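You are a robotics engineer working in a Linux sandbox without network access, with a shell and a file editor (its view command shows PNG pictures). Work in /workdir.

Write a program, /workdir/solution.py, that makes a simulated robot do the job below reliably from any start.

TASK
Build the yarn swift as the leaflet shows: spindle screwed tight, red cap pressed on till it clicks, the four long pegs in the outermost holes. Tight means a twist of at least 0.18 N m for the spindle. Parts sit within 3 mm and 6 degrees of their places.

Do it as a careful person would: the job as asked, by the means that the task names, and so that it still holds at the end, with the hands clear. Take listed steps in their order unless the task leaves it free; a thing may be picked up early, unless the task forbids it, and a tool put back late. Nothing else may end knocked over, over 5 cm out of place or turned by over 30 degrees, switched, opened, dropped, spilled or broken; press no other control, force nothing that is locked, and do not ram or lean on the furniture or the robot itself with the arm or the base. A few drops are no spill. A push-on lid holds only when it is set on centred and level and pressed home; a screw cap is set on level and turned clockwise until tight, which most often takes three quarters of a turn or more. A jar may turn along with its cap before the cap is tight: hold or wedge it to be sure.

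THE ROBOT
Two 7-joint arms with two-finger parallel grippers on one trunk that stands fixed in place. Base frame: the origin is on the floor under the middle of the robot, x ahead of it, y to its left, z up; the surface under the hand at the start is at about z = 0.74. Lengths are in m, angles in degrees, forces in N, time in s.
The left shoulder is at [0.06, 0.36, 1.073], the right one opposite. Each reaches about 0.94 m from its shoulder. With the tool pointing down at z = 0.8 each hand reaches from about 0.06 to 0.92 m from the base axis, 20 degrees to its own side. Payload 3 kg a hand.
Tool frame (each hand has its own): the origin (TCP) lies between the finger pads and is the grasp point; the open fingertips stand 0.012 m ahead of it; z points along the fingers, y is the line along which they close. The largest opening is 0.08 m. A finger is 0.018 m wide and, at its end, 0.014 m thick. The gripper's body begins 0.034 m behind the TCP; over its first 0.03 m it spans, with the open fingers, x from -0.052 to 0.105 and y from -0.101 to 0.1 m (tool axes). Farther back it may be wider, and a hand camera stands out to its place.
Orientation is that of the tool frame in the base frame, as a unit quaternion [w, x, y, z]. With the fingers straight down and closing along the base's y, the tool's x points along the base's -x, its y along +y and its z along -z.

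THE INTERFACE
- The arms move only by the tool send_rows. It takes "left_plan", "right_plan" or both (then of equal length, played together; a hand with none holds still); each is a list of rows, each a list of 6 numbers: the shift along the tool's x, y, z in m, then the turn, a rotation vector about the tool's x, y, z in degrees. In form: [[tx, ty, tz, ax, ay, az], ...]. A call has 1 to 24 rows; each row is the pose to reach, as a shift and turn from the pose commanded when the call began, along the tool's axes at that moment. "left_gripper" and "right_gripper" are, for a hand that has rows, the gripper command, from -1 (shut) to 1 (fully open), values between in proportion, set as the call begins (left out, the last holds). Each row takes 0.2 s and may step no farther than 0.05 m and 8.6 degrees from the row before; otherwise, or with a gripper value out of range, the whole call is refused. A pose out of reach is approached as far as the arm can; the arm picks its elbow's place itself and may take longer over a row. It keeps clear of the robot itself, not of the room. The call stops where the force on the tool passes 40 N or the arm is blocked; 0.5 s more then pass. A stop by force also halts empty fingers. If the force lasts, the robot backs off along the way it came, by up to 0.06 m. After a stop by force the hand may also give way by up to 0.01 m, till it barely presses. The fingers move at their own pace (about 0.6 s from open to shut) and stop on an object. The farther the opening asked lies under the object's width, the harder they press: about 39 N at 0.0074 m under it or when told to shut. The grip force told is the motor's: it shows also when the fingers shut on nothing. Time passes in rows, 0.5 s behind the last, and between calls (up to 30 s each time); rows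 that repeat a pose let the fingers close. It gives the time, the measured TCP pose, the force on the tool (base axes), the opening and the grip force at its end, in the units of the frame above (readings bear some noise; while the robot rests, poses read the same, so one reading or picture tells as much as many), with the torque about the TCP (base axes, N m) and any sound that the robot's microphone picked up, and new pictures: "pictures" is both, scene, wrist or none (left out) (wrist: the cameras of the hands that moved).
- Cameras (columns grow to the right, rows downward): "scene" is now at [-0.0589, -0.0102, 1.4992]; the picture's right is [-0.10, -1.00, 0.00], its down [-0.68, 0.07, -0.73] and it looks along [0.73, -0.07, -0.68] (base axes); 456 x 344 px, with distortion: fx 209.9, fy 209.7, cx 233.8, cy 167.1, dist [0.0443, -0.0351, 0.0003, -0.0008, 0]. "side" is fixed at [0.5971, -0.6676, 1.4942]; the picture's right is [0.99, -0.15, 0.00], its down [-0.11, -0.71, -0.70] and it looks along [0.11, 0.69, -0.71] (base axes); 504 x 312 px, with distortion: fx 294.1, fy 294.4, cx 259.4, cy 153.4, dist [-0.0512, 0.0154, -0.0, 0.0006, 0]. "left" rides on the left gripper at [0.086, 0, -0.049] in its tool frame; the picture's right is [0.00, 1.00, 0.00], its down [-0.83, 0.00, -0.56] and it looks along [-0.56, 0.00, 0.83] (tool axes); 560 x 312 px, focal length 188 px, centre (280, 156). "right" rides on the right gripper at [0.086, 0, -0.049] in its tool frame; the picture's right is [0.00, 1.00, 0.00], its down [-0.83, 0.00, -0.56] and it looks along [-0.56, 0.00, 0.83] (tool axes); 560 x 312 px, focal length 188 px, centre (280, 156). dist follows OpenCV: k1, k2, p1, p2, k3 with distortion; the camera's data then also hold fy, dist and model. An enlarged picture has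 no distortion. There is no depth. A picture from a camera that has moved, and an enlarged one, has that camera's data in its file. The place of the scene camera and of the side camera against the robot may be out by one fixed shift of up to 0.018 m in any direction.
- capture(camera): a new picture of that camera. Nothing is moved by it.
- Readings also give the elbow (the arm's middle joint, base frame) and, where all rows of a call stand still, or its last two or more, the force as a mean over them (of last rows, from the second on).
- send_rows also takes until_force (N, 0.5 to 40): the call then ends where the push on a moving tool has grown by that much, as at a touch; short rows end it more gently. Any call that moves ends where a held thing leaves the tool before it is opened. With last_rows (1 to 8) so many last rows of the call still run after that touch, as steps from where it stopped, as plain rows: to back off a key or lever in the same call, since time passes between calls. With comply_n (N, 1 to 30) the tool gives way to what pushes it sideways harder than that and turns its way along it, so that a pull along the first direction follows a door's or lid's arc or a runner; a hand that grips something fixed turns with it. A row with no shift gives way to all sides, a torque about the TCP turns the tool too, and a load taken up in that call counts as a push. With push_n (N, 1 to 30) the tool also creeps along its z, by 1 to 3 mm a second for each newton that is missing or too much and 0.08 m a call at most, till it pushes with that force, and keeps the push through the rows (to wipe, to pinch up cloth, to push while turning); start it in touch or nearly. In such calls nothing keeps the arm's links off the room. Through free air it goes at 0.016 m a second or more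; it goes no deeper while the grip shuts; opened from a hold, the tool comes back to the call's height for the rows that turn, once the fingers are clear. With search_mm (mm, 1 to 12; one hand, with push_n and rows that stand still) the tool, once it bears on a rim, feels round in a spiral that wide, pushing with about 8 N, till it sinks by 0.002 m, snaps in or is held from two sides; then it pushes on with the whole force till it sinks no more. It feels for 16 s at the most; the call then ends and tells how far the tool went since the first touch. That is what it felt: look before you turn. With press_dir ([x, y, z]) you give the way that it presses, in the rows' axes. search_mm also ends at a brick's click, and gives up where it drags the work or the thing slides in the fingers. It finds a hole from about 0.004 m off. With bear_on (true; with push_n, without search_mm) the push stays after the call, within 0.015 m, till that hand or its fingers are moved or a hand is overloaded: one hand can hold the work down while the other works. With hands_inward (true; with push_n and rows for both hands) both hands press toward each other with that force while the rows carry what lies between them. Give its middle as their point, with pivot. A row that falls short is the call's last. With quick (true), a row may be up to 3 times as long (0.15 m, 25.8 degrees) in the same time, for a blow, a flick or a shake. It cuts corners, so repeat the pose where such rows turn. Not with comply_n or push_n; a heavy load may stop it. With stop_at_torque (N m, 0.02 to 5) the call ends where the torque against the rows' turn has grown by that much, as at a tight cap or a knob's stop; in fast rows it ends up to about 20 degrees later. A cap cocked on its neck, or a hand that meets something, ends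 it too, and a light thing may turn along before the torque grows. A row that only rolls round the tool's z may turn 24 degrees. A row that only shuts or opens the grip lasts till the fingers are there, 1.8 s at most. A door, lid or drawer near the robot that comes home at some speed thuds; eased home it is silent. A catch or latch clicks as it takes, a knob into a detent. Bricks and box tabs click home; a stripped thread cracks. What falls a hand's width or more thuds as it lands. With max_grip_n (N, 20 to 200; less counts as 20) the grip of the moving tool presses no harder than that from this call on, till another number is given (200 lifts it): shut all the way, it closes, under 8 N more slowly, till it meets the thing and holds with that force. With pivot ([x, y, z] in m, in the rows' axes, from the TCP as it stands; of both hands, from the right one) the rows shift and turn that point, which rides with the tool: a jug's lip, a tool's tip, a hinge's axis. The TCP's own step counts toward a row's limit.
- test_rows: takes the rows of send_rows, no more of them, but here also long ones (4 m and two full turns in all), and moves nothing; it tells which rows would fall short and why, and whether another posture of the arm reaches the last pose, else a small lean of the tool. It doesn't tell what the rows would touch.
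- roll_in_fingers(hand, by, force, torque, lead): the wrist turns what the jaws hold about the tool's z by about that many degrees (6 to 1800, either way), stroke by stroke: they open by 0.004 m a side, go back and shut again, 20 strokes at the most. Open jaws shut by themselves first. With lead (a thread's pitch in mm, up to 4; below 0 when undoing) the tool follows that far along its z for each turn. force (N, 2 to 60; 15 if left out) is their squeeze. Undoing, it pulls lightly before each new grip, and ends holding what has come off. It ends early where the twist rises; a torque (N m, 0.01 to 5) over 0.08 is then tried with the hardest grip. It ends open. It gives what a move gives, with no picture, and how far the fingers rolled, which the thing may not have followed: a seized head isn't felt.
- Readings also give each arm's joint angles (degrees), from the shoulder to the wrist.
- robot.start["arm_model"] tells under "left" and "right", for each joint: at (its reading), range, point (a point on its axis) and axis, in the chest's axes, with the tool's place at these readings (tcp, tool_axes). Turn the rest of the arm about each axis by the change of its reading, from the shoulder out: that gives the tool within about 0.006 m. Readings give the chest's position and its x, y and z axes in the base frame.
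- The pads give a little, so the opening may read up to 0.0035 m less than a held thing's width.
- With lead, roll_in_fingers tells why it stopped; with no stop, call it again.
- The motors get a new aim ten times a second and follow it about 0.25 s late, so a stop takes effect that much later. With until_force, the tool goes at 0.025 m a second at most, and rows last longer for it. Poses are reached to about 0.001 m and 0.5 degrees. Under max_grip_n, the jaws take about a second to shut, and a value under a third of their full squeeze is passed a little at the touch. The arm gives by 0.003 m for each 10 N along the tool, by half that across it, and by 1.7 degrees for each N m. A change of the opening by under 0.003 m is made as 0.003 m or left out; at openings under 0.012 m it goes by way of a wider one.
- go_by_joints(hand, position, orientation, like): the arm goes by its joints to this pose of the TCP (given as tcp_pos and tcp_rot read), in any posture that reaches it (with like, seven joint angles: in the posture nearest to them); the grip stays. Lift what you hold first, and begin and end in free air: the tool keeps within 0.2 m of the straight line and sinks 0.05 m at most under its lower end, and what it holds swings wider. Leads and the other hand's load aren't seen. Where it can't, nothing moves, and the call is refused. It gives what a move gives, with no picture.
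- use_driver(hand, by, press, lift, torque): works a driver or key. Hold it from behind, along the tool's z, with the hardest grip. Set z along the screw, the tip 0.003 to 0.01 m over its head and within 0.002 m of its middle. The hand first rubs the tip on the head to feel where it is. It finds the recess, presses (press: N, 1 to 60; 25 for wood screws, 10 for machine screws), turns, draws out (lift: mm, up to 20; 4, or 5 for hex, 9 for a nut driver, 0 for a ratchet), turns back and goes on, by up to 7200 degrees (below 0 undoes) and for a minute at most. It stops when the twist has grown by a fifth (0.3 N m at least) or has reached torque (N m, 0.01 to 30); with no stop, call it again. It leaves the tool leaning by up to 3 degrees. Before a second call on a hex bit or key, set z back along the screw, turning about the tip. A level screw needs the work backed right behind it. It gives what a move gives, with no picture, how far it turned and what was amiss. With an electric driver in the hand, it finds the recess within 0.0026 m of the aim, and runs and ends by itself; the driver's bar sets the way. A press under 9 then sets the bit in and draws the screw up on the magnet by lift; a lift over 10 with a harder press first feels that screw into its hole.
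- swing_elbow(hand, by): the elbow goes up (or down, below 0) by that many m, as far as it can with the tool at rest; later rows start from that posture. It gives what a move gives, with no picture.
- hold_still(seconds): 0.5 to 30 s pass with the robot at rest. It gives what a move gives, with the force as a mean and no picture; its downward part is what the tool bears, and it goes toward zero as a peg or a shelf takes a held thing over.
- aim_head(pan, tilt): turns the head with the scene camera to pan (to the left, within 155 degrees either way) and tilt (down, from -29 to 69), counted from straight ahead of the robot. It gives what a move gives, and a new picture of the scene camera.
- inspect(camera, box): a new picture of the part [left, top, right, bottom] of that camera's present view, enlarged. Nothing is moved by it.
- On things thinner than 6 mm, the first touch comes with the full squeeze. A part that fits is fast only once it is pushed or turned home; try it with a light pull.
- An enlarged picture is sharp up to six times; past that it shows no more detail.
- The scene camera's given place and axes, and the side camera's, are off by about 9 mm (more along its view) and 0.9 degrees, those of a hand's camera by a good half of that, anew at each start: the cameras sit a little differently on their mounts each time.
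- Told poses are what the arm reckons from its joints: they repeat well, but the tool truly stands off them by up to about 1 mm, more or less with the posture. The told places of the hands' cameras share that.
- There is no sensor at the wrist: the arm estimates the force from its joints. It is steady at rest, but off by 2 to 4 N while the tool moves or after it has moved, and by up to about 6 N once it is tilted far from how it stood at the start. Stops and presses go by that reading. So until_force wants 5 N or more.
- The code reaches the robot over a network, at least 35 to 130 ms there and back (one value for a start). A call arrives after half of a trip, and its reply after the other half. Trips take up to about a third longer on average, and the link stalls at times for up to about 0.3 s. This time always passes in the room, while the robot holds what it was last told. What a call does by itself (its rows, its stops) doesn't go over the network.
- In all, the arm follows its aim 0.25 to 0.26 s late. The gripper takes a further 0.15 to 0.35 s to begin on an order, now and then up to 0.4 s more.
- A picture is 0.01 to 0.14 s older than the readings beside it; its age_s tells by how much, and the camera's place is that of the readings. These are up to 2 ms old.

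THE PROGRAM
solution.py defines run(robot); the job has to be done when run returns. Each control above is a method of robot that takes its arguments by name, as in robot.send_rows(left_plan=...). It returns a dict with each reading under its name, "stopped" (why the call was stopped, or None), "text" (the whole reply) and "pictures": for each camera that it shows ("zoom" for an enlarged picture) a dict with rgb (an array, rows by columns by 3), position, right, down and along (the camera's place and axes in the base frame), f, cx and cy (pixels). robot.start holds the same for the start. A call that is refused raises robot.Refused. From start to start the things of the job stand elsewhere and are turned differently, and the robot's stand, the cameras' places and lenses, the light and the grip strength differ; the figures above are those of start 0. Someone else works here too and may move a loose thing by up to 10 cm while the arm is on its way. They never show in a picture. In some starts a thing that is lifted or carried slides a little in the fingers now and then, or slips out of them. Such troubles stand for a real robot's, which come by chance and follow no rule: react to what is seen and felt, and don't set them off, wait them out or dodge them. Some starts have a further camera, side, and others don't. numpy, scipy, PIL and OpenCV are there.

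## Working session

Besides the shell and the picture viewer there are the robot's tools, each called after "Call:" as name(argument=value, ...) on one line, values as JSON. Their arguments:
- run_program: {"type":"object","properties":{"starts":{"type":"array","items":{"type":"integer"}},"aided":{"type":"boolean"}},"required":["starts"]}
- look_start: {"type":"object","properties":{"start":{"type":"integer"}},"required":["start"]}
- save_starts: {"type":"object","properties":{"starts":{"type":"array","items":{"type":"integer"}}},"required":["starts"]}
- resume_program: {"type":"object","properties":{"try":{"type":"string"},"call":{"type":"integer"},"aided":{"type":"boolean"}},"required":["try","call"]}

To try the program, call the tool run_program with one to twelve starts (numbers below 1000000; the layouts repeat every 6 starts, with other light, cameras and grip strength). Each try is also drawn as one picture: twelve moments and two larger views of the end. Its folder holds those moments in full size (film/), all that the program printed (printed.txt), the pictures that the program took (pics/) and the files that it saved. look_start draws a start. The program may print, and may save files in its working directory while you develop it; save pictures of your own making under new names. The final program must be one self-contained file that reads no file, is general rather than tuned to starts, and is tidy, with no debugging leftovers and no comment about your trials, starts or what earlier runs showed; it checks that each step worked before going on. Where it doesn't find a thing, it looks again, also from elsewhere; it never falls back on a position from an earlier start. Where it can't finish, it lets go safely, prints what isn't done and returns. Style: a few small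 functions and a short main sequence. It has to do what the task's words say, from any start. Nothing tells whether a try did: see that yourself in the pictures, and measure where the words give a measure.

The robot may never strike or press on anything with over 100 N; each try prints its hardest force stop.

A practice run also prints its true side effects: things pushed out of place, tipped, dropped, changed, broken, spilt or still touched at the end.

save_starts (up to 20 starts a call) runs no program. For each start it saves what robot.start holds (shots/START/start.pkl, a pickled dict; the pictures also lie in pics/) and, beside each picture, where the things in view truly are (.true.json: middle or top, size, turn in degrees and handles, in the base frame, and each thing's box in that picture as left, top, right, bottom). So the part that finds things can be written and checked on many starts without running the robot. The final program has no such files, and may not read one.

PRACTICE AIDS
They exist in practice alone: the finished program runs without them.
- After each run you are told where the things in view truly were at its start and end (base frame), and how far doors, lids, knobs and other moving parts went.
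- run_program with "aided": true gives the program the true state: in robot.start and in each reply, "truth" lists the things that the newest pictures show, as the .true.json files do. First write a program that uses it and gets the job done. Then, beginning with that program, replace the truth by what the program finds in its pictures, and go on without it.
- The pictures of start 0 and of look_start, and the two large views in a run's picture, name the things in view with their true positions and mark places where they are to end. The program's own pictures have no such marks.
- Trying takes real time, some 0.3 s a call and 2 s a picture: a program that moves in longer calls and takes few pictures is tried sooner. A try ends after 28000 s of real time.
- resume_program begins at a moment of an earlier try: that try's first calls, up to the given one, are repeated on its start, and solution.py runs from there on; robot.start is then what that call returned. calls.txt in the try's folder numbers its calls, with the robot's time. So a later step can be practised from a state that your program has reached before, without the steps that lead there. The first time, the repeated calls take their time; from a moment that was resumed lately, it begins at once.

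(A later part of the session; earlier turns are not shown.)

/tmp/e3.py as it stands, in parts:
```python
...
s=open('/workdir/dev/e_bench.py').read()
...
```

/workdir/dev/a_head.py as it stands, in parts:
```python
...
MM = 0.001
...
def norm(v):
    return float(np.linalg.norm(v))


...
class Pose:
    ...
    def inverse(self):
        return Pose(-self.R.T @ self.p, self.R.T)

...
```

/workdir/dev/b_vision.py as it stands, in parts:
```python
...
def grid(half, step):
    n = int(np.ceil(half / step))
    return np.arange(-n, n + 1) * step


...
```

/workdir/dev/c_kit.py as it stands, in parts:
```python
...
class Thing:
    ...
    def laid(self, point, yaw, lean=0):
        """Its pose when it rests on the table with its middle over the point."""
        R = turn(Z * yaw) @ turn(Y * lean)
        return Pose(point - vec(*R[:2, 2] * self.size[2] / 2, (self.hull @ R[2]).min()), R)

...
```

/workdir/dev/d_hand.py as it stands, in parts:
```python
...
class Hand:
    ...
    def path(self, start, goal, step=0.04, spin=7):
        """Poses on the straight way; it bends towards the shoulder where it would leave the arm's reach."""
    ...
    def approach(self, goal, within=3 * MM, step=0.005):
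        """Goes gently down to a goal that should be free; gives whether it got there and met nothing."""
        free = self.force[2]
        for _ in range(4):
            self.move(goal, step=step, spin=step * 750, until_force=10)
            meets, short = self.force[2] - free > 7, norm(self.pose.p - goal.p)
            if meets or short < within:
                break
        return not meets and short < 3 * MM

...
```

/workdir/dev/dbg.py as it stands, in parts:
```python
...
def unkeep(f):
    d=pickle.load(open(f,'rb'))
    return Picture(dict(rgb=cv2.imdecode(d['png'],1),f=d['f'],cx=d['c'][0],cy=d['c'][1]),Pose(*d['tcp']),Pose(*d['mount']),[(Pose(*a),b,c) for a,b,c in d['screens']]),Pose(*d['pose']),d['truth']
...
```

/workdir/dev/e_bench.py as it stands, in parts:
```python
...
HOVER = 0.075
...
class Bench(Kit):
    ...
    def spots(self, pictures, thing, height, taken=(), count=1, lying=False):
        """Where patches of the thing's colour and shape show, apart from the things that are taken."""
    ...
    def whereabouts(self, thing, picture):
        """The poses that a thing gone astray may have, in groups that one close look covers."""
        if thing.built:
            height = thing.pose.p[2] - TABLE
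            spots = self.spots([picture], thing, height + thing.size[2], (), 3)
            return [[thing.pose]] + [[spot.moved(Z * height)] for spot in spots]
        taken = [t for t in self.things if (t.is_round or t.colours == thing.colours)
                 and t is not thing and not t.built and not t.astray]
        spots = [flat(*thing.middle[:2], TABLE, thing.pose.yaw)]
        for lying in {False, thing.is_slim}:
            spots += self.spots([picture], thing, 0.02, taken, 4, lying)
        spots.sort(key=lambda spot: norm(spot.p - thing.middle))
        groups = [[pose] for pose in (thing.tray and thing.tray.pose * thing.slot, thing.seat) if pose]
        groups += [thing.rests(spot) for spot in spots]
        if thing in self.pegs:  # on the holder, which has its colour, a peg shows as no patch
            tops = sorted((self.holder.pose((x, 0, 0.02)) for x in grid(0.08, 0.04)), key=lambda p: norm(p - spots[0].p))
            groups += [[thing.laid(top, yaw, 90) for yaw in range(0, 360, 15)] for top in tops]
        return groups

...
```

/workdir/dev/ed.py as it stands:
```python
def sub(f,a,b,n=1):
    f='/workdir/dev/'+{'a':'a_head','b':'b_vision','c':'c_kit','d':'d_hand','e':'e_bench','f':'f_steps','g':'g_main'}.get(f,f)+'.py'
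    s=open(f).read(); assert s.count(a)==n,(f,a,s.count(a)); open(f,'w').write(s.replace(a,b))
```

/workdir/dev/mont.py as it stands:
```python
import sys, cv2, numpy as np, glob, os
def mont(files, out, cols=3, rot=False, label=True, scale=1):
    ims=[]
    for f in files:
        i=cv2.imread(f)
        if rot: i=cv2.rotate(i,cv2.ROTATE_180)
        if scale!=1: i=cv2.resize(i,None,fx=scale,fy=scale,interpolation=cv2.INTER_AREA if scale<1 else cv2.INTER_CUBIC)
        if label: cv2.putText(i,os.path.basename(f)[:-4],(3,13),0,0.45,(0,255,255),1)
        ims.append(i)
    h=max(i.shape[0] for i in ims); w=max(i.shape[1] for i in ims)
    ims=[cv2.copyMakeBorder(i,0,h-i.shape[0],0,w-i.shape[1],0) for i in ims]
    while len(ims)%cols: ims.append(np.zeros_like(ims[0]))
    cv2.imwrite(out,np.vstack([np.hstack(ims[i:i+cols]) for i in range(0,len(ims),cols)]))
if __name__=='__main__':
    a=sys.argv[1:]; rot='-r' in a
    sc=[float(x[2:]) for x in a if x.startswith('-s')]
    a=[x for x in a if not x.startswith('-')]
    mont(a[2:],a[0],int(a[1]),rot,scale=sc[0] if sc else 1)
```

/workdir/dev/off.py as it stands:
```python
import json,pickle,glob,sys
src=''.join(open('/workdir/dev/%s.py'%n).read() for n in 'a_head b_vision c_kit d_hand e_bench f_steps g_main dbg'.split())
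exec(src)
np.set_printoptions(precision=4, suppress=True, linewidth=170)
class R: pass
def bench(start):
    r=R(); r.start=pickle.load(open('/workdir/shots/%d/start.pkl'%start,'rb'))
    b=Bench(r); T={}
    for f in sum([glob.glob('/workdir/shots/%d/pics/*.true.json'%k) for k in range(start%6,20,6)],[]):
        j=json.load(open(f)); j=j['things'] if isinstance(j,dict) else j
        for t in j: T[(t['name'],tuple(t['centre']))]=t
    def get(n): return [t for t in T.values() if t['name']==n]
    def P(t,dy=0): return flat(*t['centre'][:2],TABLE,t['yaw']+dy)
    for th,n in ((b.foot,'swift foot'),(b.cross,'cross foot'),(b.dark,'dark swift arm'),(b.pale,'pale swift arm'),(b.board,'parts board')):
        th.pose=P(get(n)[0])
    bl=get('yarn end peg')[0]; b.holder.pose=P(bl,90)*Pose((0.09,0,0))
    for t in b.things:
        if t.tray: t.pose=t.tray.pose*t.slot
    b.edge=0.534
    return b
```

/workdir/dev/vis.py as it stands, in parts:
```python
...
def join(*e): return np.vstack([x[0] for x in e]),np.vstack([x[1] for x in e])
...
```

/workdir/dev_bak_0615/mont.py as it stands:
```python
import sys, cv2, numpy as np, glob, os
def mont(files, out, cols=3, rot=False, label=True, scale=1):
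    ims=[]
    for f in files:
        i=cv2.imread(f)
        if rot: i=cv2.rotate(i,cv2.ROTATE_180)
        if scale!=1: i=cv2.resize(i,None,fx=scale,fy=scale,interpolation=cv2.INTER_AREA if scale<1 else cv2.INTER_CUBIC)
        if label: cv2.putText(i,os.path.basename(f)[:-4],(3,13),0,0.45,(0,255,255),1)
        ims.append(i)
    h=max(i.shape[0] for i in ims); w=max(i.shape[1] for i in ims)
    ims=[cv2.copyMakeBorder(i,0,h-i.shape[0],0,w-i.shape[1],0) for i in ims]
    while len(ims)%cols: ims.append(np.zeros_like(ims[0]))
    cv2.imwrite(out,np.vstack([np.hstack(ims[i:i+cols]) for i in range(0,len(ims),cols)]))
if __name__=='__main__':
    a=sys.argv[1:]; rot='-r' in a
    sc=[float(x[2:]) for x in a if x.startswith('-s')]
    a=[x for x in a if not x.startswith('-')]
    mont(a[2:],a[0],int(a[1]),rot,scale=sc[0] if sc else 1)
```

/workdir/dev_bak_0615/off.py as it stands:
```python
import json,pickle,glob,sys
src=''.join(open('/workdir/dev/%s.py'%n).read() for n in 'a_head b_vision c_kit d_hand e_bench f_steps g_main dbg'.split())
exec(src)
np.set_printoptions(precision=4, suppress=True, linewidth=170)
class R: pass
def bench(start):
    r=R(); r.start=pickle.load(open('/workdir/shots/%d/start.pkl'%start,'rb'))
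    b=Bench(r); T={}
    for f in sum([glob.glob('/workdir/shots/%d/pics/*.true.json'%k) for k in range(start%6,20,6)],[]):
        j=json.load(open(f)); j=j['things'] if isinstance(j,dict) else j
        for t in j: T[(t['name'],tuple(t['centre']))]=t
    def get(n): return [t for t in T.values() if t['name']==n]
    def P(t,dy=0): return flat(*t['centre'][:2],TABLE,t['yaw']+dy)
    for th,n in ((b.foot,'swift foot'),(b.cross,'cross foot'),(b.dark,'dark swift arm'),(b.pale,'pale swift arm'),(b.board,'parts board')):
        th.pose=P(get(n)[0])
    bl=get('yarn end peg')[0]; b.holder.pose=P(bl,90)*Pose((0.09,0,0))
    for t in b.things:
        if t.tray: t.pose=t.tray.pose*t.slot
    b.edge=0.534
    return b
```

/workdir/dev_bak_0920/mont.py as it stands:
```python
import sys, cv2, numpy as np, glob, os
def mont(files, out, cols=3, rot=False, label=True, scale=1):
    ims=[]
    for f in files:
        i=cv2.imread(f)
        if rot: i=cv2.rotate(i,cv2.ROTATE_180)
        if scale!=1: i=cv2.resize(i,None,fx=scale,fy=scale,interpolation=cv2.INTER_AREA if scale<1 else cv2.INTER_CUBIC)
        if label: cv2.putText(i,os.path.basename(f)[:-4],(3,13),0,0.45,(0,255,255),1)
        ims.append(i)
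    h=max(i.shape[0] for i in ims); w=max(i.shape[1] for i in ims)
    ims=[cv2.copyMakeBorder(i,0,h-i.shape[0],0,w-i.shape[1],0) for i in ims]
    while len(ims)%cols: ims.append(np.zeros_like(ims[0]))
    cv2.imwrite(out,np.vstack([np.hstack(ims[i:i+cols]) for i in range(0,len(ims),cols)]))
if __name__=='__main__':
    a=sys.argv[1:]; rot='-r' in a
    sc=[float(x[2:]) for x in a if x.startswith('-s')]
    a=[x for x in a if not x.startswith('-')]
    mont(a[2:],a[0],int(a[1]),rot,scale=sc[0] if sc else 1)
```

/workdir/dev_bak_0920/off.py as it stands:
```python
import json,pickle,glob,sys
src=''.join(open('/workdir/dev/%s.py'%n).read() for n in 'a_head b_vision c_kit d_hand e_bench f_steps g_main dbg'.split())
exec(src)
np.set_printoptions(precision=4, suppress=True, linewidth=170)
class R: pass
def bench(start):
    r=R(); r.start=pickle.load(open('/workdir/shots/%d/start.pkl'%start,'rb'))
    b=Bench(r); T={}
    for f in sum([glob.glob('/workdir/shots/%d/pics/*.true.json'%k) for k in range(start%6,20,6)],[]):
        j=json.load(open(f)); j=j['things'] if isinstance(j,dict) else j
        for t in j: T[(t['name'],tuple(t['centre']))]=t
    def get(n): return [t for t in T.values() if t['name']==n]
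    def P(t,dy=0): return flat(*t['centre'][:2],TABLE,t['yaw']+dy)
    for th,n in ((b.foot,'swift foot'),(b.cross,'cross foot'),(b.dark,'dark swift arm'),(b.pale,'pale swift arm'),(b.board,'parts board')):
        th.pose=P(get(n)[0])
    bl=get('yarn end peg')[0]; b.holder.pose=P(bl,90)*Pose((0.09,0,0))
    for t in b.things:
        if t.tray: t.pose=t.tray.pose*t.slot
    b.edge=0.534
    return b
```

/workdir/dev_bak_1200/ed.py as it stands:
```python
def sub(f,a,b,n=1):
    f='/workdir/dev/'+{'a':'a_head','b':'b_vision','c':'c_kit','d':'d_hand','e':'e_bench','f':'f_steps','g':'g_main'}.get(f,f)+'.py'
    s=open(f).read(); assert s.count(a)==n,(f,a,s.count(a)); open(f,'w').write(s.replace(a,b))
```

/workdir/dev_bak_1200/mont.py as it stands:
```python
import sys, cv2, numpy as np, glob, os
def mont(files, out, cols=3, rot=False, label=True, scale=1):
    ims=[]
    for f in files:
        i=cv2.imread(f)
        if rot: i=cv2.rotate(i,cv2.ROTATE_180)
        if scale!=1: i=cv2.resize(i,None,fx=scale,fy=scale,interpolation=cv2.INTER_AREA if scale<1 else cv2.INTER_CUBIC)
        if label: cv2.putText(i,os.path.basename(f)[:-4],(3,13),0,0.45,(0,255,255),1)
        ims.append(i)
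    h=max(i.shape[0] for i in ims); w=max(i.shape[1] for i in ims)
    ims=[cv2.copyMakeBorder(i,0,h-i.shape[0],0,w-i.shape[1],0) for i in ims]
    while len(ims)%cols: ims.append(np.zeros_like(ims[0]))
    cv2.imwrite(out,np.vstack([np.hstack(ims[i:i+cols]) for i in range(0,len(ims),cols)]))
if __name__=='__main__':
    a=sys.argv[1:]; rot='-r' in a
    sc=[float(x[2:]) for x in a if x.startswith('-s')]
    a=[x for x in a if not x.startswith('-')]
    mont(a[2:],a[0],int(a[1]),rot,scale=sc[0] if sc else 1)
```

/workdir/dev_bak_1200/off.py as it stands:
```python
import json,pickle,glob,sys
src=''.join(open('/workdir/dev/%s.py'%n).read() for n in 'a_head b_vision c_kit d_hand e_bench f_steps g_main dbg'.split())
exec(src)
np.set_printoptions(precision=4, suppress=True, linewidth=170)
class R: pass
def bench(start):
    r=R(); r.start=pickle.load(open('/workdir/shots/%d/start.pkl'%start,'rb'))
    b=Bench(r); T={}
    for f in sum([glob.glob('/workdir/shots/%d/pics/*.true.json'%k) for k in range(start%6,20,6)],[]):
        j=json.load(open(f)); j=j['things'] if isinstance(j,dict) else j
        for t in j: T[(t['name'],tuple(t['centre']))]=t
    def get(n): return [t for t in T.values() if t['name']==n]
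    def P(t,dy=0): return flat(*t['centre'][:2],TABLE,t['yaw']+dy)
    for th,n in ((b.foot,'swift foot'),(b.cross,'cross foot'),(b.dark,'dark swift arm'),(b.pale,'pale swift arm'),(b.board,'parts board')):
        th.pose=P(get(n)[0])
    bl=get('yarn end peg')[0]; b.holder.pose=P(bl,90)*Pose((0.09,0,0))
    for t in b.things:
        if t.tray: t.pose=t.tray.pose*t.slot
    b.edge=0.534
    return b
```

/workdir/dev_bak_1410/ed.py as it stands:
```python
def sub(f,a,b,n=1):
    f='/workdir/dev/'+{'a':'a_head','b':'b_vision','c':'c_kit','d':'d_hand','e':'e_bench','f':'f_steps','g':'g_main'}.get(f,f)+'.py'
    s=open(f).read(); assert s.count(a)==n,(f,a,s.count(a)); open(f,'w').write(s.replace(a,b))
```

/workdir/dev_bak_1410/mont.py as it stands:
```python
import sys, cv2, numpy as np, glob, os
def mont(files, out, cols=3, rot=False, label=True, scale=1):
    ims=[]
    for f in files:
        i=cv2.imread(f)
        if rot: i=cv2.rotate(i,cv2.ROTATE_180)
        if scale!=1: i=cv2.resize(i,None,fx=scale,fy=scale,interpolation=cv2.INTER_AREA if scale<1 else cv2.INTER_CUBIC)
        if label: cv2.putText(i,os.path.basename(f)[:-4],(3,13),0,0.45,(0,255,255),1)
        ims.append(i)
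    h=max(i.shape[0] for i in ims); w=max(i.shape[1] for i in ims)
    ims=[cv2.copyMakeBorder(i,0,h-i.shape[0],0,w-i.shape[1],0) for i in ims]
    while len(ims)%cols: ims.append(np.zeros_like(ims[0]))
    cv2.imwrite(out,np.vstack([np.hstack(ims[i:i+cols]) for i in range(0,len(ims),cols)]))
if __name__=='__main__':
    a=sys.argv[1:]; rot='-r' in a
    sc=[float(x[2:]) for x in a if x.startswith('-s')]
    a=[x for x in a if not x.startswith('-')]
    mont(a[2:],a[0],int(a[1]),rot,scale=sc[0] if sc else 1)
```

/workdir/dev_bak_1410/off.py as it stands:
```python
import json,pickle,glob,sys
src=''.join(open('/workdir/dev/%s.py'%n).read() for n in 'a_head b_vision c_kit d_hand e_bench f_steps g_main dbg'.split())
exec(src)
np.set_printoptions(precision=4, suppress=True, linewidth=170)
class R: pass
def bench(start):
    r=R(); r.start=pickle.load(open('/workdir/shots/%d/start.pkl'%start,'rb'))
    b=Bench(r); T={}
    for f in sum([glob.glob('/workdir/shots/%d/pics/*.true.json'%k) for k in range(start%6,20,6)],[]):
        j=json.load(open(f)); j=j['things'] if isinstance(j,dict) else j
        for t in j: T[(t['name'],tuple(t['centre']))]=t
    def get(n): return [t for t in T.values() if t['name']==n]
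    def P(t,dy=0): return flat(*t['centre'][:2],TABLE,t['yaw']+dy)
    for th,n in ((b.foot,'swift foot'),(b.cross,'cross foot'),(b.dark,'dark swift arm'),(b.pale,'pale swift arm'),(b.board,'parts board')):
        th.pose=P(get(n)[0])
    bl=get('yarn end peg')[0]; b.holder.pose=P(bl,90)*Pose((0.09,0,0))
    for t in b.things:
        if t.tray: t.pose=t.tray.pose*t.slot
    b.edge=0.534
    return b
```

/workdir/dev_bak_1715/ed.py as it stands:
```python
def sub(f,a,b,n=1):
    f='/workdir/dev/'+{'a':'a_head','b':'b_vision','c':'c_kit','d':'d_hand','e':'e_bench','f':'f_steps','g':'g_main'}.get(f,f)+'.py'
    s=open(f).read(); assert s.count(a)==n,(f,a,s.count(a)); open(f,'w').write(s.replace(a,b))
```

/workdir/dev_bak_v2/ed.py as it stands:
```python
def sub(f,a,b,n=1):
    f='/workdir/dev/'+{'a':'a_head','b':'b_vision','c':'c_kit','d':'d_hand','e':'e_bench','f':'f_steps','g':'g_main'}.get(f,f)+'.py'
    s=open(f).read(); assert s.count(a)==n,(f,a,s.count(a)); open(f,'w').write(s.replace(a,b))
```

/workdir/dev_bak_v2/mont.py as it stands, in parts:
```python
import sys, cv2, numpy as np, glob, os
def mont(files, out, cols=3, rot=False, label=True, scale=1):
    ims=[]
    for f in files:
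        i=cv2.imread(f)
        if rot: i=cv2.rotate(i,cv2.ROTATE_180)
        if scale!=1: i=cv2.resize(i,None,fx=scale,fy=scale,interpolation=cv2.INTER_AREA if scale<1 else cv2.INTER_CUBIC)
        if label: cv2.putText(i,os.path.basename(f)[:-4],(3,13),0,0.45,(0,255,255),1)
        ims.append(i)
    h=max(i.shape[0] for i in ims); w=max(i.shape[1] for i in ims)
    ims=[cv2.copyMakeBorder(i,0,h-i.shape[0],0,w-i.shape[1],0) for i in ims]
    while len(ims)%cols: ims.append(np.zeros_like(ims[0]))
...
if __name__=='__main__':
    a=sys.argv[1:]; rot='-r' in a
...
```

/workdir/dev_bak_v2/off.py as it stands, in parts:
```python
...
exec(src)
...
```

```bash
cd /workdir; cp cand_v2.py solution.py; grep -v "q=0.[0-4].*find" runs/077_start55/printed.txt | cut -c1-165 | head -80
```

```text
  fit 1 parts board q=0.99 (0.8323 -0.3432 0.7410 yaw -88.85 lean 0.34) true [0.831, -0.342] bot 0.740 yaw -89.0 tilt 0 ['0.99']
  fit 2 peg holder q=0.69 (0.7607 0.2995 0.7402 yaw 29.23 lean 0.51) true [0.76, 0.299] bot 0.740 yaw -61.0 tilt 0 ['0.69']
  fit 3 peg holder q=0.76 (0.7607 0.2995 0.7403 yaw 29.24 lean 0.49) true [0.76, 0.299] bot 0.740 yaw -61.0 tilt 0 ['0.76']
  fit 4 peg holder q=0.38 (0.8282 -0.0106 0.7415 yaw -0.02 lean 0.23) true [0.76, 0.299] bot 0.740 yaw -61.0 tilt 0 ['0.38']
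  fit 5 peg holder q=0.44 (0.8268 -0.0275 0.7366 yaw 0.30 lean 0.17) true [0.76, 0.299] bot 0.740 yaw -61.0 tilt 0 ['0.44']
  fit 6 peg holder q=0.36 (0.8975 0.7444 0.7408 yaw -0.01 lean 0.08) true [0.76, 0.299] bot 0.740 yaw -61.0 tilt 0 ['0.36']
  fit 7 dark arm q=0.77 (0.6883 -0.0184 0.7911 yaw 89.75 lean 0.34) true [0.688, -0.018] bot 0.791 yaw -90.0 tilt 0 find
  fit 16 skein peg 1 q=0.61 (0.7160 -0.0755 0.7468 yaw 16.23 lean 71.90) true [0.691, 0.246] bot 0.757 yaw 114.0 tilt 90 find
  fit 19 skein peg 1 q=0.75 (0.6446 0.2249 0.7679 yaw -156.52 lean 90.34) true [0.691, 0.246] bot 0.757 yaw 114.0 tilt 90 find
  fit 20 hole in the dark arm q=0.88 (0.6868 -0.2283 0.7910 yaw 89.83 lean 1.34) 
  fit 21 skein peg 2 q=0.88 (0.7602 0.2982 0.7459 yaw 29.80 lean 0.04) true [0.76, 0.299] bot 0.746 yaw -61.0 tilt 0
  fit 22 held skein peg 2 q=0.73 (0.6878 0.1642 0.8363 yaw 120.31 lean 0.35) true [0.688, 0.165] bot 0.836 yaw 30.0 tilt 0
  fit 23 held skein peg 2 q=0.54 (0.6881 0.1661 0.8158 yaw 119.83 lean 0.73) true [0.688, 0.166] bot 0.816 yaw 30.0 tilt 1
  fit 24 hole in the dark arm q=0.74 (0.6894 0.1910 0.7903 yaw 89.39 lean 0.79) 
   push 19:0 16:2 14:1 12:3 11:7 10:8 8:11 6:12 3:10 1:10 -1:11 -2:15 -2:20
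  fit 25 skein peg 2 q=0.93 (0.6881 0.1917 0.7943 yaw 120.00 lean 1.02) true [0.688, 0.19] bot 0.793 yaw 30.0 tilt 1
  fit 26 dark arm q=0.71 (0.6884 -0.0187 0.7906 yaw 90.14 lean 0.34) true [0.688, -0.018] bot 0.791 yaw -90.0 tilt 0
  fit 27 dark arm q=0.95 (0.6884 -0.0181 0.7908 yaw -179.49 lean 0.06) true [0.688, -0.019] bot 0.791 yaw 0.0 tilt 0
  fit 28 hole in the pale arm q=0.94 (0.6861 -0.2287 0.7910 yaw -90.30 lean 0.31) 
  fit 29 skein peg 3 q=0.86 (0.7998 0.3205 0.7458 yaw 31.62 lean 0.12) true [0.8, 0.321] bot 0.746 yaw -61.0 tilt 0
  fit 30 held skein peg 3 q=0.70 (0.6879 0.1642 0.8378 yaw 119.87 lean 0.51) true [0.688, 0.165] bot 0.838 yaw 28.0 tilt 0
  fit 31 held skein peg 3 q=0.65 (0.6883 0.1639 0.8182 yaw 120.36 lean 0.18) true [0.688, 0.165] bot 0.818 yaw 29.0 tilt 0
  fit 32 hole in the pale arm q=0.95 (0.6898 0.1906 0.7916 yaw -90.65 lean 0.28) 
   push 18:0 16:1 14:-0 11:-0 10:5 9:7 8:9 7:12 4:13 2:11 -1:12 -2:15 -3:18
  fit 33 skein peg 3 q=0.88 (0.6882 0.1908 0.7925 yaw 120.00 lean 0.89) true [0.688, 0.193] bot 0.793 yaw 30.0 tilt 1
  fit 34 pale arm q=0.95 (0.6885 -0.0184 0.7914 yaw -89.83 lean 0.16) true [0.688, -0.018] bot 0.791 yaw 90.0 tilt 0
  fit 35 pale arm q=0.95 (0.6890 -0.0174 0.7913 yaw 0.59 lean 0.04) true [0.688, -0.018] bot 0.791 yaw -180.0 tilt 0
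  fit 36 skein peg 2 q=0.92 (0.6880 -0.2286 0.7939 yaw -59.45 lean 0.94) true [0.688, -0.227] bot 0.793 yaw -150.0 tilt 1
  fit 37 skein peg 4 q=0.90 (0.8389 0.3421 0.7459 yaw 32.49 lean 0.02) true [0.839, 0.343] bot 0.746 yaw -61.0 tilt 0
  fit 38 held skein peg 4 q=0.77 (0.6910 0.1656 0.8369 yaw 120.35 lean 0.06) true [0.691, 0.166] bot 0.837 yaw 27.0 tilt 0
  fit 39 held skein peg 4 q=0.62 (0.6911 0.1647 0.8168 yaw 119.78 lean 0.13) true [0.691, 0.165] bot 0.817 yaw 27.0 tilt 0
  fit 40 hole in the dark arm q=0.67 (0.6882 0.1911 0.7909 yaw -90.27 lean 0.75) 
   push 19:0 16:-0 14:1 12:1 10:3 8:3 6:4 3:5 1:4 -2:5 -2:10 -3:14 -3:17
  fit 41 skein peg 4 q=0.84 (0.6870 0.1918 0.7955 yaw 120.00 lean 1.10) true [0.687, 0.19] bot 0.793 yaw 28.0 tilt 2
  fit 42 skein peg 1 q=0.80 (0.6434 0.2243 0.7673 yaw -156.62 lean 90.00) true [0.691, 0.246] bot 0.757 yaw 114.0 tilt 90
  fit 43 held skein peg 1 q=0.84 (0.6040 0.2720 0.7628 yaw -98.51 lean 90.41) true [0.623, 0.321] bot 0.752 yaw 159.0 tilt 90
  fit 44 skein peg 1 q=0.79 (0.6051 0.2697 0.7473 yaw -111.26 lean 90.07) true [0.624, 0.319] bot 0.737 yaw 159.0 tilt 90
  fit 45 skein peg 1 q=0.94 (0.6055 0.2693 0.7471 yaw -111.32 lean 90.03) true [0.624, 0.319] bot 0.737 yaw 159.0 tilt 90
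skein pegs: the skein peg 1 cannot be reached: the hand meets something
CHECKPOINT trouble726 726
  fit 46 parts board q=0.96 (0.8324 -0.3429 0.7412 yaw -88.94 lean 0.39) true [0.831, -0.342] bot 0.740 yaw -89.0 tilt 0 ['0.96']
  fit 47 peg holder q=0.92 (0.7611 0.2997 0.7414 yaw 29.15 lean 0.31) true [0.76, 0.299] bot 0.740 yaw -61.0 tilt 0 ['0.92']
  fit 48 dark arm q=0.76 (0.6882 -0.0186 0.7909 yaw -89.50 lean 0.32) true [0.688, -0.018] bot 0.791 yaw 90.0 tilt 0 find
  fit 50 skein peg 1 q=0.95 (0.6062 0.2710 0.7458 yaw -112.38 lean 90.19) true [0.624, 0.319] bot 0.737 yaw 159.0 tilt 90 find
  fit 51 skein peg 1 q=0.88 (0.6055 0.2692 0.7474 yaw 68.66 lean 89.96) true [0.624, 0.319] bot 0.737 yaw 159.0 tilt 90
skein pegs: the skein peg 1 cannot be reached: the hand meets something
CHECKPOINT trouble754 754
  fit 52 parts board q=0.76 (0.8331 -0.3425 0.7419 yaw -88.92 lean 0.43) true [0.831, -0.342] bot 0.740 yaw -89.0 tilt 0 ['0.76']
  fit 53 parts board q=0.75 (0.8331 -0.3425 0.7418 yaw 91.07 lean 0.42) true [0.831, -0.342] bot 0.740 yaw -89.0 tilt 0 ['0.75']
  fit 54 parts board q=0.48 (0.6654 0.7530 0.7400 yaw 0.14 lean 0.07) true [0.831, -0.342] bot 0.740 yaw -89.0 tilt 0 ['0.48']
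  fit 55 parts board q=0.34 (0.8540 -0.3138 0.7396 yaw 0.51 lean 1.60) true [0.831, -0.342] bot 0.740 yaw -89.0 tilt 0 ['0.34']
  fit 56 parts board q=0.35 (0.8538 -0.3136 0.7403 yaw -179.47 lean 1.60) true [0.831, -0.342] bot 0.740 yaw -89.0 tilt 0 ['0.35']
  fit 57 parts board q=0.00 (0.6047 0.7072 0.7407 yaw 90.04 lean 0.01) true [0.831, -0.342] bot 0.740 yaw -89.0 tilt 0 ['0.00']
  fit 58 peg holder q=0.99 (0.7599 0.2994 0.7413 yaw 29.27 lean 0.25) true [0.76, 0.299] bot 0.740 yaw -61.0 tilt 0 ['0.99']
  fit 59 dark arm q=0.72 (0.6883 -0.0189 0.7909 yaw -89.55 lean 0.61) true [0.688, -0.018] bot 0.791 yaw 90.0 tilt 0 find
  fit 63 skein peg 1 q=0.96 (0.5848 0.1879 0.7463 yaw -109.87 lean 91.71) true [0.602, 0.237] bot 0.738 yaw 161.0 tilt 90 find
  fit 64 skein peg 1 q=0.89 (0.5844 0.1874 0.7471 yaw 70.53 lean 89.92) true [0.602, 0.237] bot 0.738 yaw 161.0 tilt 90
  fit 66 skein peg 1 q=0.95 (0.5939 0.2051 0.7457 yaw 70.19 lean 89.59) true [0.61, 0.254] bot 0.739 yaw 161.0 tilt 90 find
  fit 67 skein peg 1 q=0.96 (0.5932 0.2036 0.7474 yaw 70.44 lean 89.98) true [0.61, 0.254] bot 0.739 yaw 161.0 tilt 90
  fit 68 held skein peg 1 q=0.83 (0.6046 0.2327 0.7634 yaw -78.40 lean 90.92) true [0.582, 0.281] bot 0.754 yaw -155.0 tilt 90
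  fit 69 skein peg 1 q=0.89 (0.6078 0.2331 0.7473 yaw 116.01 lean 89.98) true [0.584, 0.281] bot 0.739 yaw -154.0 tilt 90
  fit 70 skein peg 1 q=0.95 (0.6076 0.2328 0.7471 yaw -64.08 lean 90.01) true [0.584, 0.281] bot 0.739 yaw -154.0 tilt 90
  fit 71 held skein peg 1 q=0.87 (0.6075 0.2335 0.7775 yaw -60.62 lean 91.29) true [0.584, 0.281] bot 0.767 yaw -153.0 tilt 90
skein pegs: the skein peg 1 slipped out of the fingers
CHECKPOINT trouble819 819
  fit 72 parts board q=0.99 (0.8316 -0.3428 0.7403 yaw -88.75 lean 0.35) true [0.831, -0.342] bot 0.740 yaw -89.0 tilt 0 ['0.99']
  fit 73 peg holder q=0.98 (0.7605 0.2992 0.7405 yaw 29.15 lean 0.55) true [0.76, 0.299] bot 0.740 yaw -61.0 tilt 0 ['0.98']
  fit 74 dark arm q=0.71 (0.6881 -0.0182 0.7912 yaw -89.57 lean 0.90) true [0.688, -0.018] bot 0.791 yaw 90.0 tilt 0 find
  fit 78 skein peg 1 q=0.94 (0.5675 0.2712 0.7474 yaw -95.45 lean 90.33) true [0.571, 0.323] bot 0.739 yaw 175.0 tilt 90 find
  fit 79 skein peg 1 q=0.89 (0.5670 0.2698 0.7476 yaw 84.49 lean 89.95) true [0.571, 0.323] bot 0.739 yaw 175.0 tilt 90
  fit 80 held skein peg 1 q=0.88 (0.5675 0.2695 0.7762 yaw -102.08 lean 91.29) true [0.572, 0.322] bot 0.767 yaw 175.0 tilt 90
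  fit 81 held skein peg 1 q=0.90 (0.5847 0.3178 0.7695 yaw -48.64 lean 5.11) true [0.586, 0.316] bot 0.771 yaw 45.0 tilt 5
  fit 82 dark arm q=0.62 (0.6887 -0.0191 0.7908 yaw -89.47 lean 0.90) true [0.688, -0.018] bot 0.791 yaw 90.0 tilt 0
  fit 83 dark arm q=0.96 (0.6888 -0.0185 0.7908 yaw 0.37 lean 0.06) true [0.688, -0.019] bot 0.791 yaw -180.0 tilt 0
  fit 84 skein peg 3 q=0.81 (0.6866 -0.2310 0.7932 yaw -59.49 lean 0.21) true [0.686, -0.23] bot 0.793 yaw -151.0 tilt 1
  fit 85 held skein peg 1 q=0.72 (0.6935 0.1647 0.8381 yaw -90.21 lean 0.65) true [0.693, 0.166] bot 0.838 yaw 3.0 tilt 1
  fit 86 held skein peg 1 q=0.72 (0.6929 0.1632 0.8167 yaw -90.07 lean 0.25) true [0.693, 0.165] bot 0.817 yaw 3.0 tilt 0
  fit 87 hole in the pale arm q=0.85 (0.6893 0.1899 0.7918 yaw 89.32 lean 0.06) 
   push 19:0 17:0 14:1 11:2 10:6 9:9 8:12 6:15 4:13 1:12 -1:13 -2:16 -5:16 -7:15
  fit 88 skein peg 1 q=0.87 (0.6875 0.1868 0.7935 yaw -90.00 lean 0.59) true [0.688, 0.19] bot 0.793 yaw 4.0 tilt 2
```

```bash
cd /workdir; awk '$1>=716 && $1<=727 || $1>=744 && $1<=756 || $1>=770 && $1<=790' runs/077_start55/joints.txt | cut -c1-150; cd runs/077_start55;  python /workdir/dev/mont.py /workdir/pics/a.png 3 fit042.jpg fit045.jpg fit050.jpg fit051.jpg fit063.jpg fit064.jpg
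```

```text
716 l [32.5, 42.0, -28.5, 117.3, 38.5, 30.0, 45.0] [0.634  0.3443 0.7535] 249
717 l [38.9, 33.0, -36.5, 120.5, 32.2, 36.4, 49.2] [0.6335 0.3438 0.8286] 249
719 l [11.2, 39.1, -22.5, 102.7, 49.8, 74.4, 30.4] [0.6371 0.3485 0.831 ] 249
721 l [11.1, 44.6, -22.1, 101.1, 52.7, 72.3, 27.5] [0.636  0.3489 0.7847] 249
722 l [10.0, 48.3, -20.7, 99.2, 53.8, 71.1, 26.0] [0.636  0.3476 0.7556] 248
723 l [9.9, 48.4, -20.6, 99.1, 53.8, 71.2, 25.9] [0.636  0.3477 0.7556] 248
724 l [10.1, 48.2, -20.7, 99.4, 53.9, 70.8, 26.1] [0.6361 0.3475 0.7556] 249
725 l [10.2, 48.3, -20.7, 99.3, 53.8, 70.8, 26.1] [0.6364 0.3475 0.7556] 249
726 l [10.7, 44.8, -21.6, 100.9, 52.2, 71.8, 27.7] [0.6368 0.3496 0.7827] 249
727 l [24.8, 22.7, -14.2, 102.6, -15.9, 88.1, -30.1] [0.587  0.3182 0.9749] 134
745 l [-107.2, -44.7, 109.5, 110.3, 10.2, 77.7, -60.6] [0.5806 0.3332 0.9596] 124
746 l [-137.0, -53.0, 111.7, 100.4, 71.1, 103.2, 25.1] [0.6368 0.3506 0.92  ] 249
747 l [-140.2, -60.3, 118.1, 100.2, 76.8, 98.0, 20.6] [0.6371 0.3502 0.8303] 249
749 l [-141.5, -64.3, 121.2, 99.0, 79.6, 95.4, 19.3] [0.6364 0.3481 0.7856] 249
750 l [-143.3, -67.2, 123.5, 97.2, 81.5, 94.3, 18.3] [0.6366 0.3478 0.7557] 249
751 l [-143.1, -67.2, 123.4, 97.2, 81.5, 94.1, 18.3] [0.6367 0.3477 0.7557] 249
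752 l [-143.1, -67.2, 123.4, 97.2, 81.5, 94.1, 18.3] [0.6367 0.3477 0.7557] 249
753 l [-143.1, -67.2, 123.4, 97.2, 81.5, 94.2, 18.3] [0.6367 0.3478 0.7557] 249
754 l [-141.7, -64.7, 121.2, 98.7, 79.5, 95.6, 18.8] [0.6355 0.3496 0.7833] 248
755 l [-114.3, -49.2, 113.0, 95.4, 16.0, 91.8, -53.2] [0.6061 0.2911 0.9748] 134
756 l [-26.2, -12.9, 39.5, 149.5, -24.2, 3.7, -141.1] [0.5695 0.2192 1.0392] 0
770 r [2.9, 12.1, 31.4, 123.5, -66.8, 27.5, -91.9] [ 0.5878 -0.0184  0.9999] 0
773 r [53.6, 10.8, -21.4, 125.2, -53.6, 19.9, -99.0] [ 0.5876 -0.0186  0.9998] -0
774 r [34.0, -6.3, -50.8, 137.8, -6.9, 46.2, -147.2] [ 0.5219 -0.5002  0.9807] -45
775 l [-12.8, -14.5, 16.8, 163.5, -9.1, -7.9, -165.5] [0.5238 0.3181 1.0004] -0
781 l [-6.3, 14.2, 19.3, 125.3, -6.7, 41.7, -162.7] [0.6018 0.236  0.9194] -0
782 l [-4.5, 23.0, 16.7, 125.9, -12.1, 32.2, -158.6] [0.6028 0.237  0.8461] 0
784 l [-4.6, 23.0, 16.7, 125.9, -12.1, 32.2, -158.6] [0.6028 0.237  0.8461] 0
785 l [-1.5, 33.1, 12.8, 123.5, -17.4, 25.3, -154.5] [0.6019 0.2362 0.7715] 0
786 l [-1.3, 33.8, 12.6, 123.2, -17.6, 24.9, -154.3] [0.6022 0.2362 0.767 ] 0
787 l [-4.5, 35.0, 12.9, 121.1, -17.4, 25.9, -157.8] [0.6178 0.2631 0.766 ] 0
788 l [-7.0, 36.2, 13.0, 118.8, -17.4, 27.1, -160.6] [0.632  0.2881 0.7661] 0
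789 l [-10.3, 26.6, 17.1, 121.2, -14.0, 34.2, -163.0] [0.6319 0.2884 0.8395] 0
790 l [-22.4, -20.0, 36.1, 163.1, -24.6, -4.2, -139.1] [0.5014 0.2364 1.0004] -0
```

View /workdir/pics/a.png

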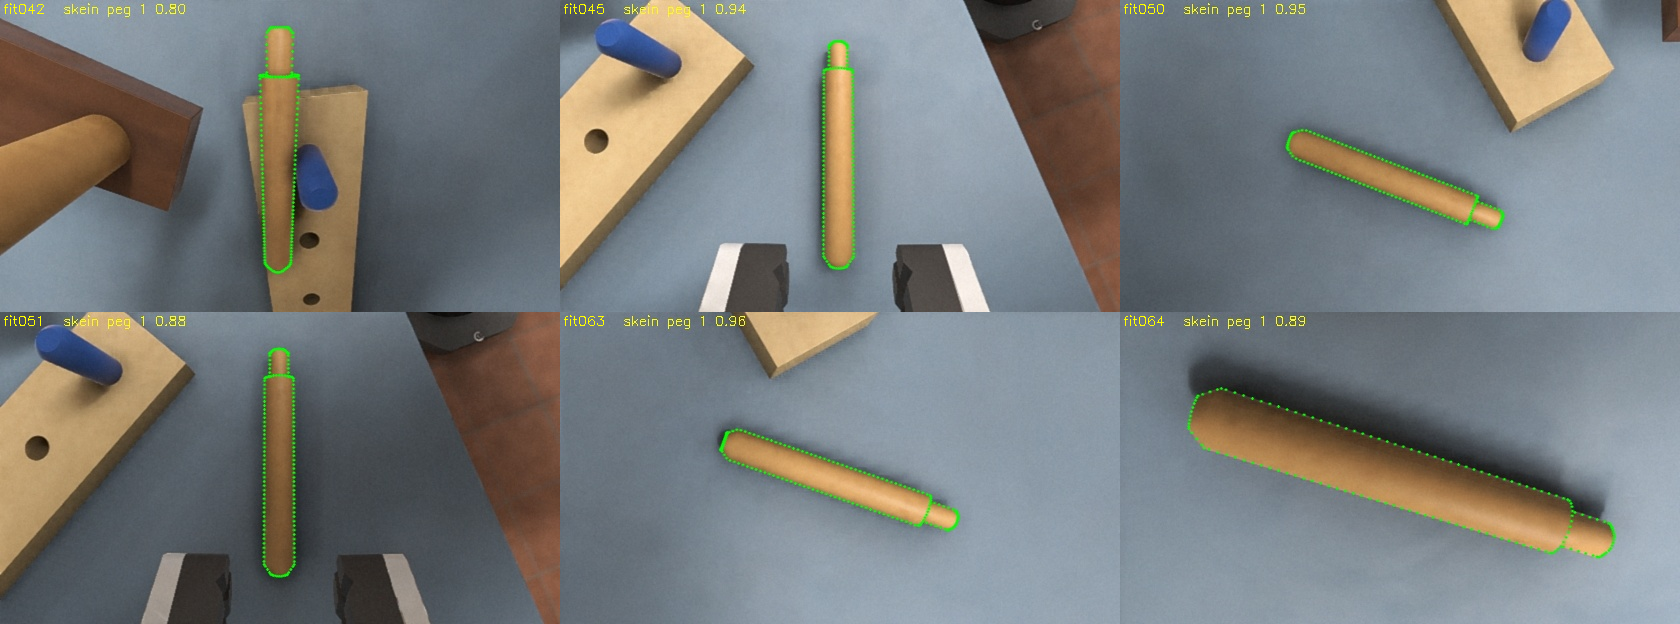

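```bash
cd /workdir; awk '$1>=795 && $1<=850' runs/077_start55/joints.txt | cut -c1-150 | awk '{z=$(NF-1); gsub("]","",z); if (z+0<0.775) print}'; python - <<'E'
exec(open('dev/off.py').read())
for n in (45,51,70,79):
    pic,pose,T=unkeep('runs/077_start55/fit%03d.pkl'%n)
    print(n,pic.tcp.p,'tilt',np.degrees(np.arccos(-pic.tcp.R[2,2])),'peg',pose.p,pose.lean, 'grip in peg',pose.inverse()(pic.tcp.p-Z*HOVER)/MM)
E
grep -h "joints allow" -r runs/0[0-2]*/printed.txt | head -3 | cut -c1-300; grep -n "^   #" runs/077_start55/printed.txt | cut -c1-250 | head
```

```text
795 l [-100.7, -42.6, 110.4, 110.3, 9.8, 80.3, -55.9] [0.5625 0.2666 0.961 ] 122
800 l [-136.5, -65.3, 123.5, 102.1, 84.6, 91.7, 21.4] [0.6268 0.2981 0.7558] 250
801 l [-136.6, -65.3, 123.5, 102.1, 84.6, 91.7, 21.3] [0.6268 0.2981 0.7557] 250
802 l [-136.5, -65.2, 123.5, 102.2, 84.8, 91.5, 21.1] [0.6267 0.2982 0.7557] 250
803 l [-136.4, -63.1, 123.4, 103.0, 83.0, 91.3, 21.6] [0.6267 0.298  0.7692] 250
804 l [-123.9, -51.0, 121.3, 133.4, 108.8, 72.1, 36.8] [0.5629 0.3237 0.7708] 295
806 l [-124.3, -52.8, 123.0, 132.7, 111.1, 71.0, 36.6] [0.5635 0.3235 0.7563] 296
807 l [-124.3, -52.7, 123.0, 132.8, 111.3, 70.9, 36.8] [0.5635 0.3235 0.7563] 296
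814 l [-123.8, -53.2, 123.6, 131.4, 112.0, 71.3, 37.9] [0.5709 0.3085 0.7556] 296
815 l [-123.9, -53.2, 123.6, 131.4, 112.0, 71.4, 37.7] [0.571  0.3087 0.7555] 296
816 l [-123.6, -53.2, 123.5, 131.5, 112.1, 71.1, 37.7] [0.5706 0.3088 0.7555] 296
817 l [-123.7, -53.2, 123.5, 131.7, 112.0, 71.2, 37.6] [0.5696 0.3098 0.7556] 296
823 r [9.7, -8.0, -11.3, 149.1, -9.0, 0.7, -172.9] [ 0.5998 -0.3602  1.041 ] -0
834 l [-15.1, -19.5, 26.5, 166.2, -7.5, -5.7, -159.3] [0.5001 0.2786 1.    ] -0
840 l [-15.7, -19.3, 23.7, 165.6, -20.7, -5.5, -149.3] [0.5    0.2788 1.    ] -0
846 l [-134.1, -62.4, 119.9, 117.5, 91.1, 89.8, 19.9] [0.5752 0.3547 0.7558] 264
847 l [-134.0, -62.4, 119.9, 117.5, 91.1, 89.8, 20.0] [0.5753 0.3545 0.7558] 265
848 l [-134.0, -62.4, 119.9, 117.5, 91.0, 89.8, 20.0] [0.5753 0.3545 0.7558] 264
849 l [-133.9, -62.4, 119.9, 117.7, 91.2, 89.7, 20.5] [0.5752 0.3543 0.7558] 265
850 l [-133.8, -62.3, 119.9, 117.8, 91.4, 89.6, 20.3] [0.575  0.3537 0.7556] 265
45 [0.6371 0.3485 0.831 ] tilt 39.944534909247544 peg [0.6051 0.2697 0.747 ] 89.99999999999999 grip in peg [-9.     -1.2034 85.0246]
51 [0.6371 0.3502 0.8303] tilt 40.20970468459377 peg [0.6062 0.271  0.747 ] 89.99999999999999 grip in peg [-8.3    -0.1773 85.0664]
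70 [0.5712 0.309  0.8303] tilt 40.12539555835061 peg [0.6078 0.2331 0.747 ] 89.99999999999999 grip in peg [-8.3    -0.4006 84.2823]
79 [0.5761 0.3556 0.8301] tilt 39.99845679013906 peg [0.5675 0.2712 0.747 ] 89.99999999999999 grip in peg [-8.1    -0.5017 84.8766]
left joints allow a turn about the tool's z of: [260.0, -110.0]
```

```bash
cd /workdir; python - <<'E'
exec(open('/workdir/dev/ed.py').read())
sub('d','''gives whether it got there and met nothing."""''','''gives whether it got there."""''')
sub('d','''        return not meets and short < 3 * MM''','''        return short < (1.5 if meets else 3) * MM''')
sub('e','''            tops = sorted((self.holder.pose((x, 0, 0.02)) for x in grid(0.08, 0.04)), key=lambda p: norm(p - spots[0].p))
            groups += [[thing.laid(top, yaw, 90) for yaw in range(0, 360, 15)] for top in tops]
''','''            tops = [self.holder.pose((x, 0, self.holder.size[2])) for x in grid(0.08, 0.04)]
            groups += [[thing.laid(top, yaw, 90) for yaw in range(0, 360, 15)] for top in tops]
''')
E
python - <<'E'
import glob,os
d='/workdir/runs/075_start52'
L=[l.split() for l in open(d+'/calls.txt')]
P=sorted(glob.glob(d+'/pics/*.png'),key=lambda f:int(os.path.basename(f).split('_')[0]))
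C=[l for l in L if l[3] in('inspect','capture')]
print(len(P),len(C))
P=P[len(P)-len(C):]
print(' '.join('%s@%s'%(os.path.basename(p)[:-4],c[0]) for p,c in zip(P,C) if 'zoom' not in p))
E
```

```text
220 216
014_right@11 015_left@12 040_right@30 060_right@46 061_left@47 088_right@68 097_right@75 104_right@81 105_right@82 123_left@97 127_left@100 390_right@342 393_right@345 432_right@382 435_right@385 490_right@438 491_left@439 505_right@453 510_right@458 511_right@459 514_right@462 554_right@501 555_left@502 563_right@509 566_right@512 580_right@525 581_left@526 588_right@533 592_right@537 605_right@549 610_right@554 618_right@561 631_right@574 662_right@603 663_left@604 669_right@610 670_right@611 673_right@614 728_right@667 729_left@668 736_right@675 740_right@679 767_right@705
```

View /workdir/runs/075_start52/film.png

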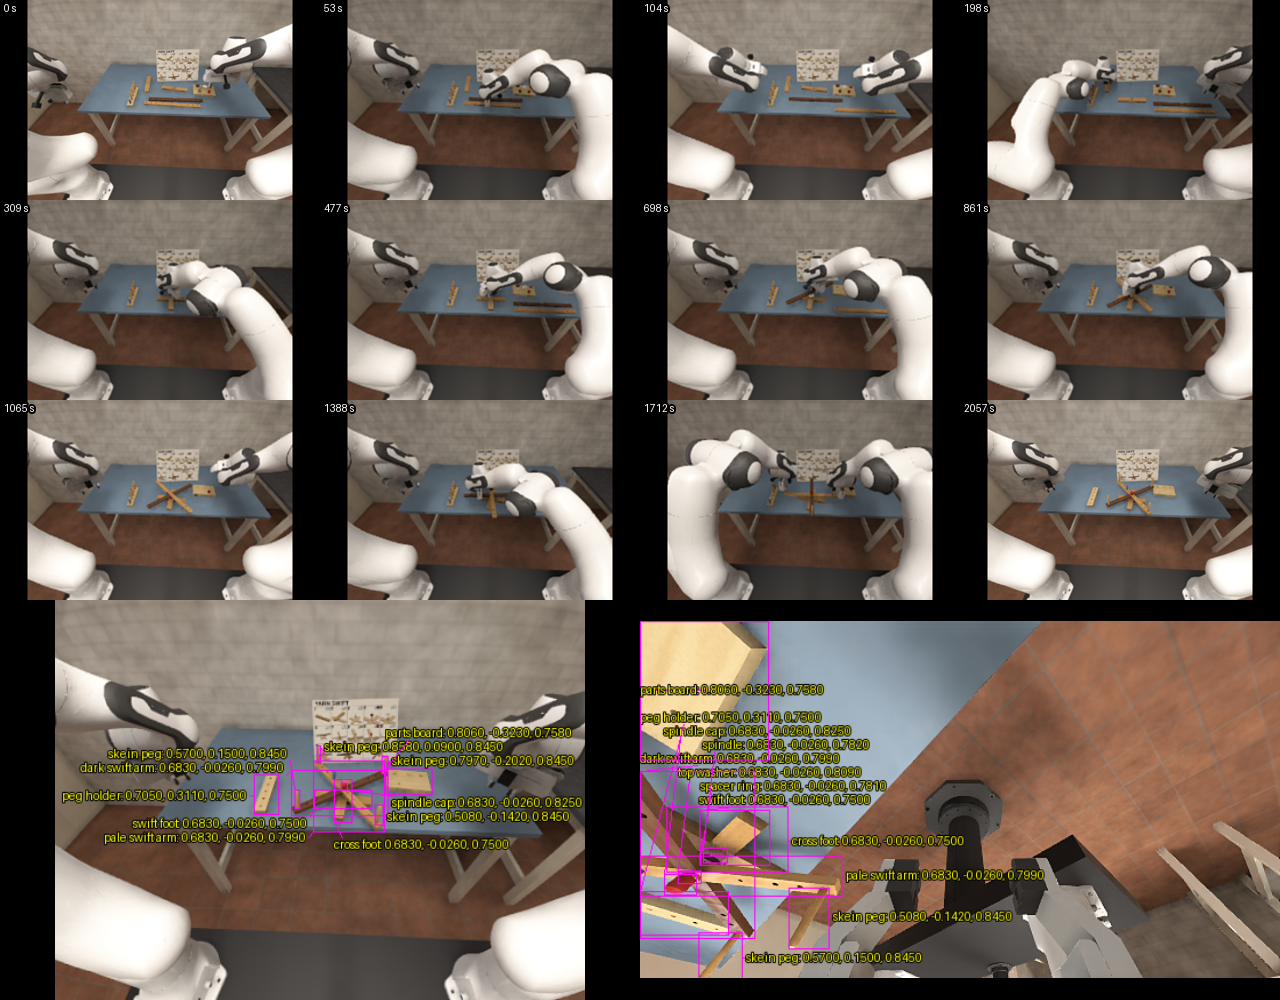

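```bash
cd /workdir/runs/075_start52/pics; ls | grep png | awk -F_ '$1>=545 && $1<=790' | tr '\n' ' '; python /workdir/dev/mont.py /workdir/pics/a.png 4 -s0.75 $(ls | grep png | awk -F_ '$1==566||$1==567||$1==568||$1==592||$1==593||$1==594||$1==595||$1==605||$1==606||$1==610||$1==611||$1==618||$1==619||$1==631||$1==673||$1==674||$1==740||$1==741||$1==767')
```

```text
546_zoom.png 554_right.png 555_left.png 556_zoom.png 558_zoom.png 559_zoom.png 560_zoom.png 563_right.png 564_zoom.png 566_right.png 567_zoom.png 568_zoom.png 571_zoom.png 580_right.png 581_left.png 582_zoom.png 583_zoom.png 584_zoom.png 588_right.png 589_zoom.png 592_right.png 593_zoom.png 596_zoom.png 605_right.png 606_zoom.png 607_zoom.png 608_zoom.png 610_right.png 611_zoom.png 612_zoom.png 613_zoom.png 614_zoom.png 616_zoom.png 618_right.png 619_zoom.png 620_zoom.png 624_zoom.png 631_right.png 632_zoom.png 638_zoom.png 645_zoom.png 650_zoom.png 657_zoom.png 662_right.png 663_left.png 664_zoom.png 665_zoom.png 666_zoom.png 669_right.png 670_right.png 673_right.png 674_zoom.png 680_zoom.png 687_zoom.png 694_zoom.png 701_zoom.png 707_zoom.png 714_zoom.png 718_zoom.png 725_zoom.png 728_right.png 729_left.png 730_zoom.png 731_zoom.png 732_zoom.png 733_zoom.png 736_right.png 737_zoom.png 740_right.png 741_zoom.png 745_zoom.png 756_zoom.png 759_zoom.png 767_right.png 768_zoom.png 769_zoom.png 774_zoom.png 783_zoom.png 786_zoom.png 787_zoom.png 
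```

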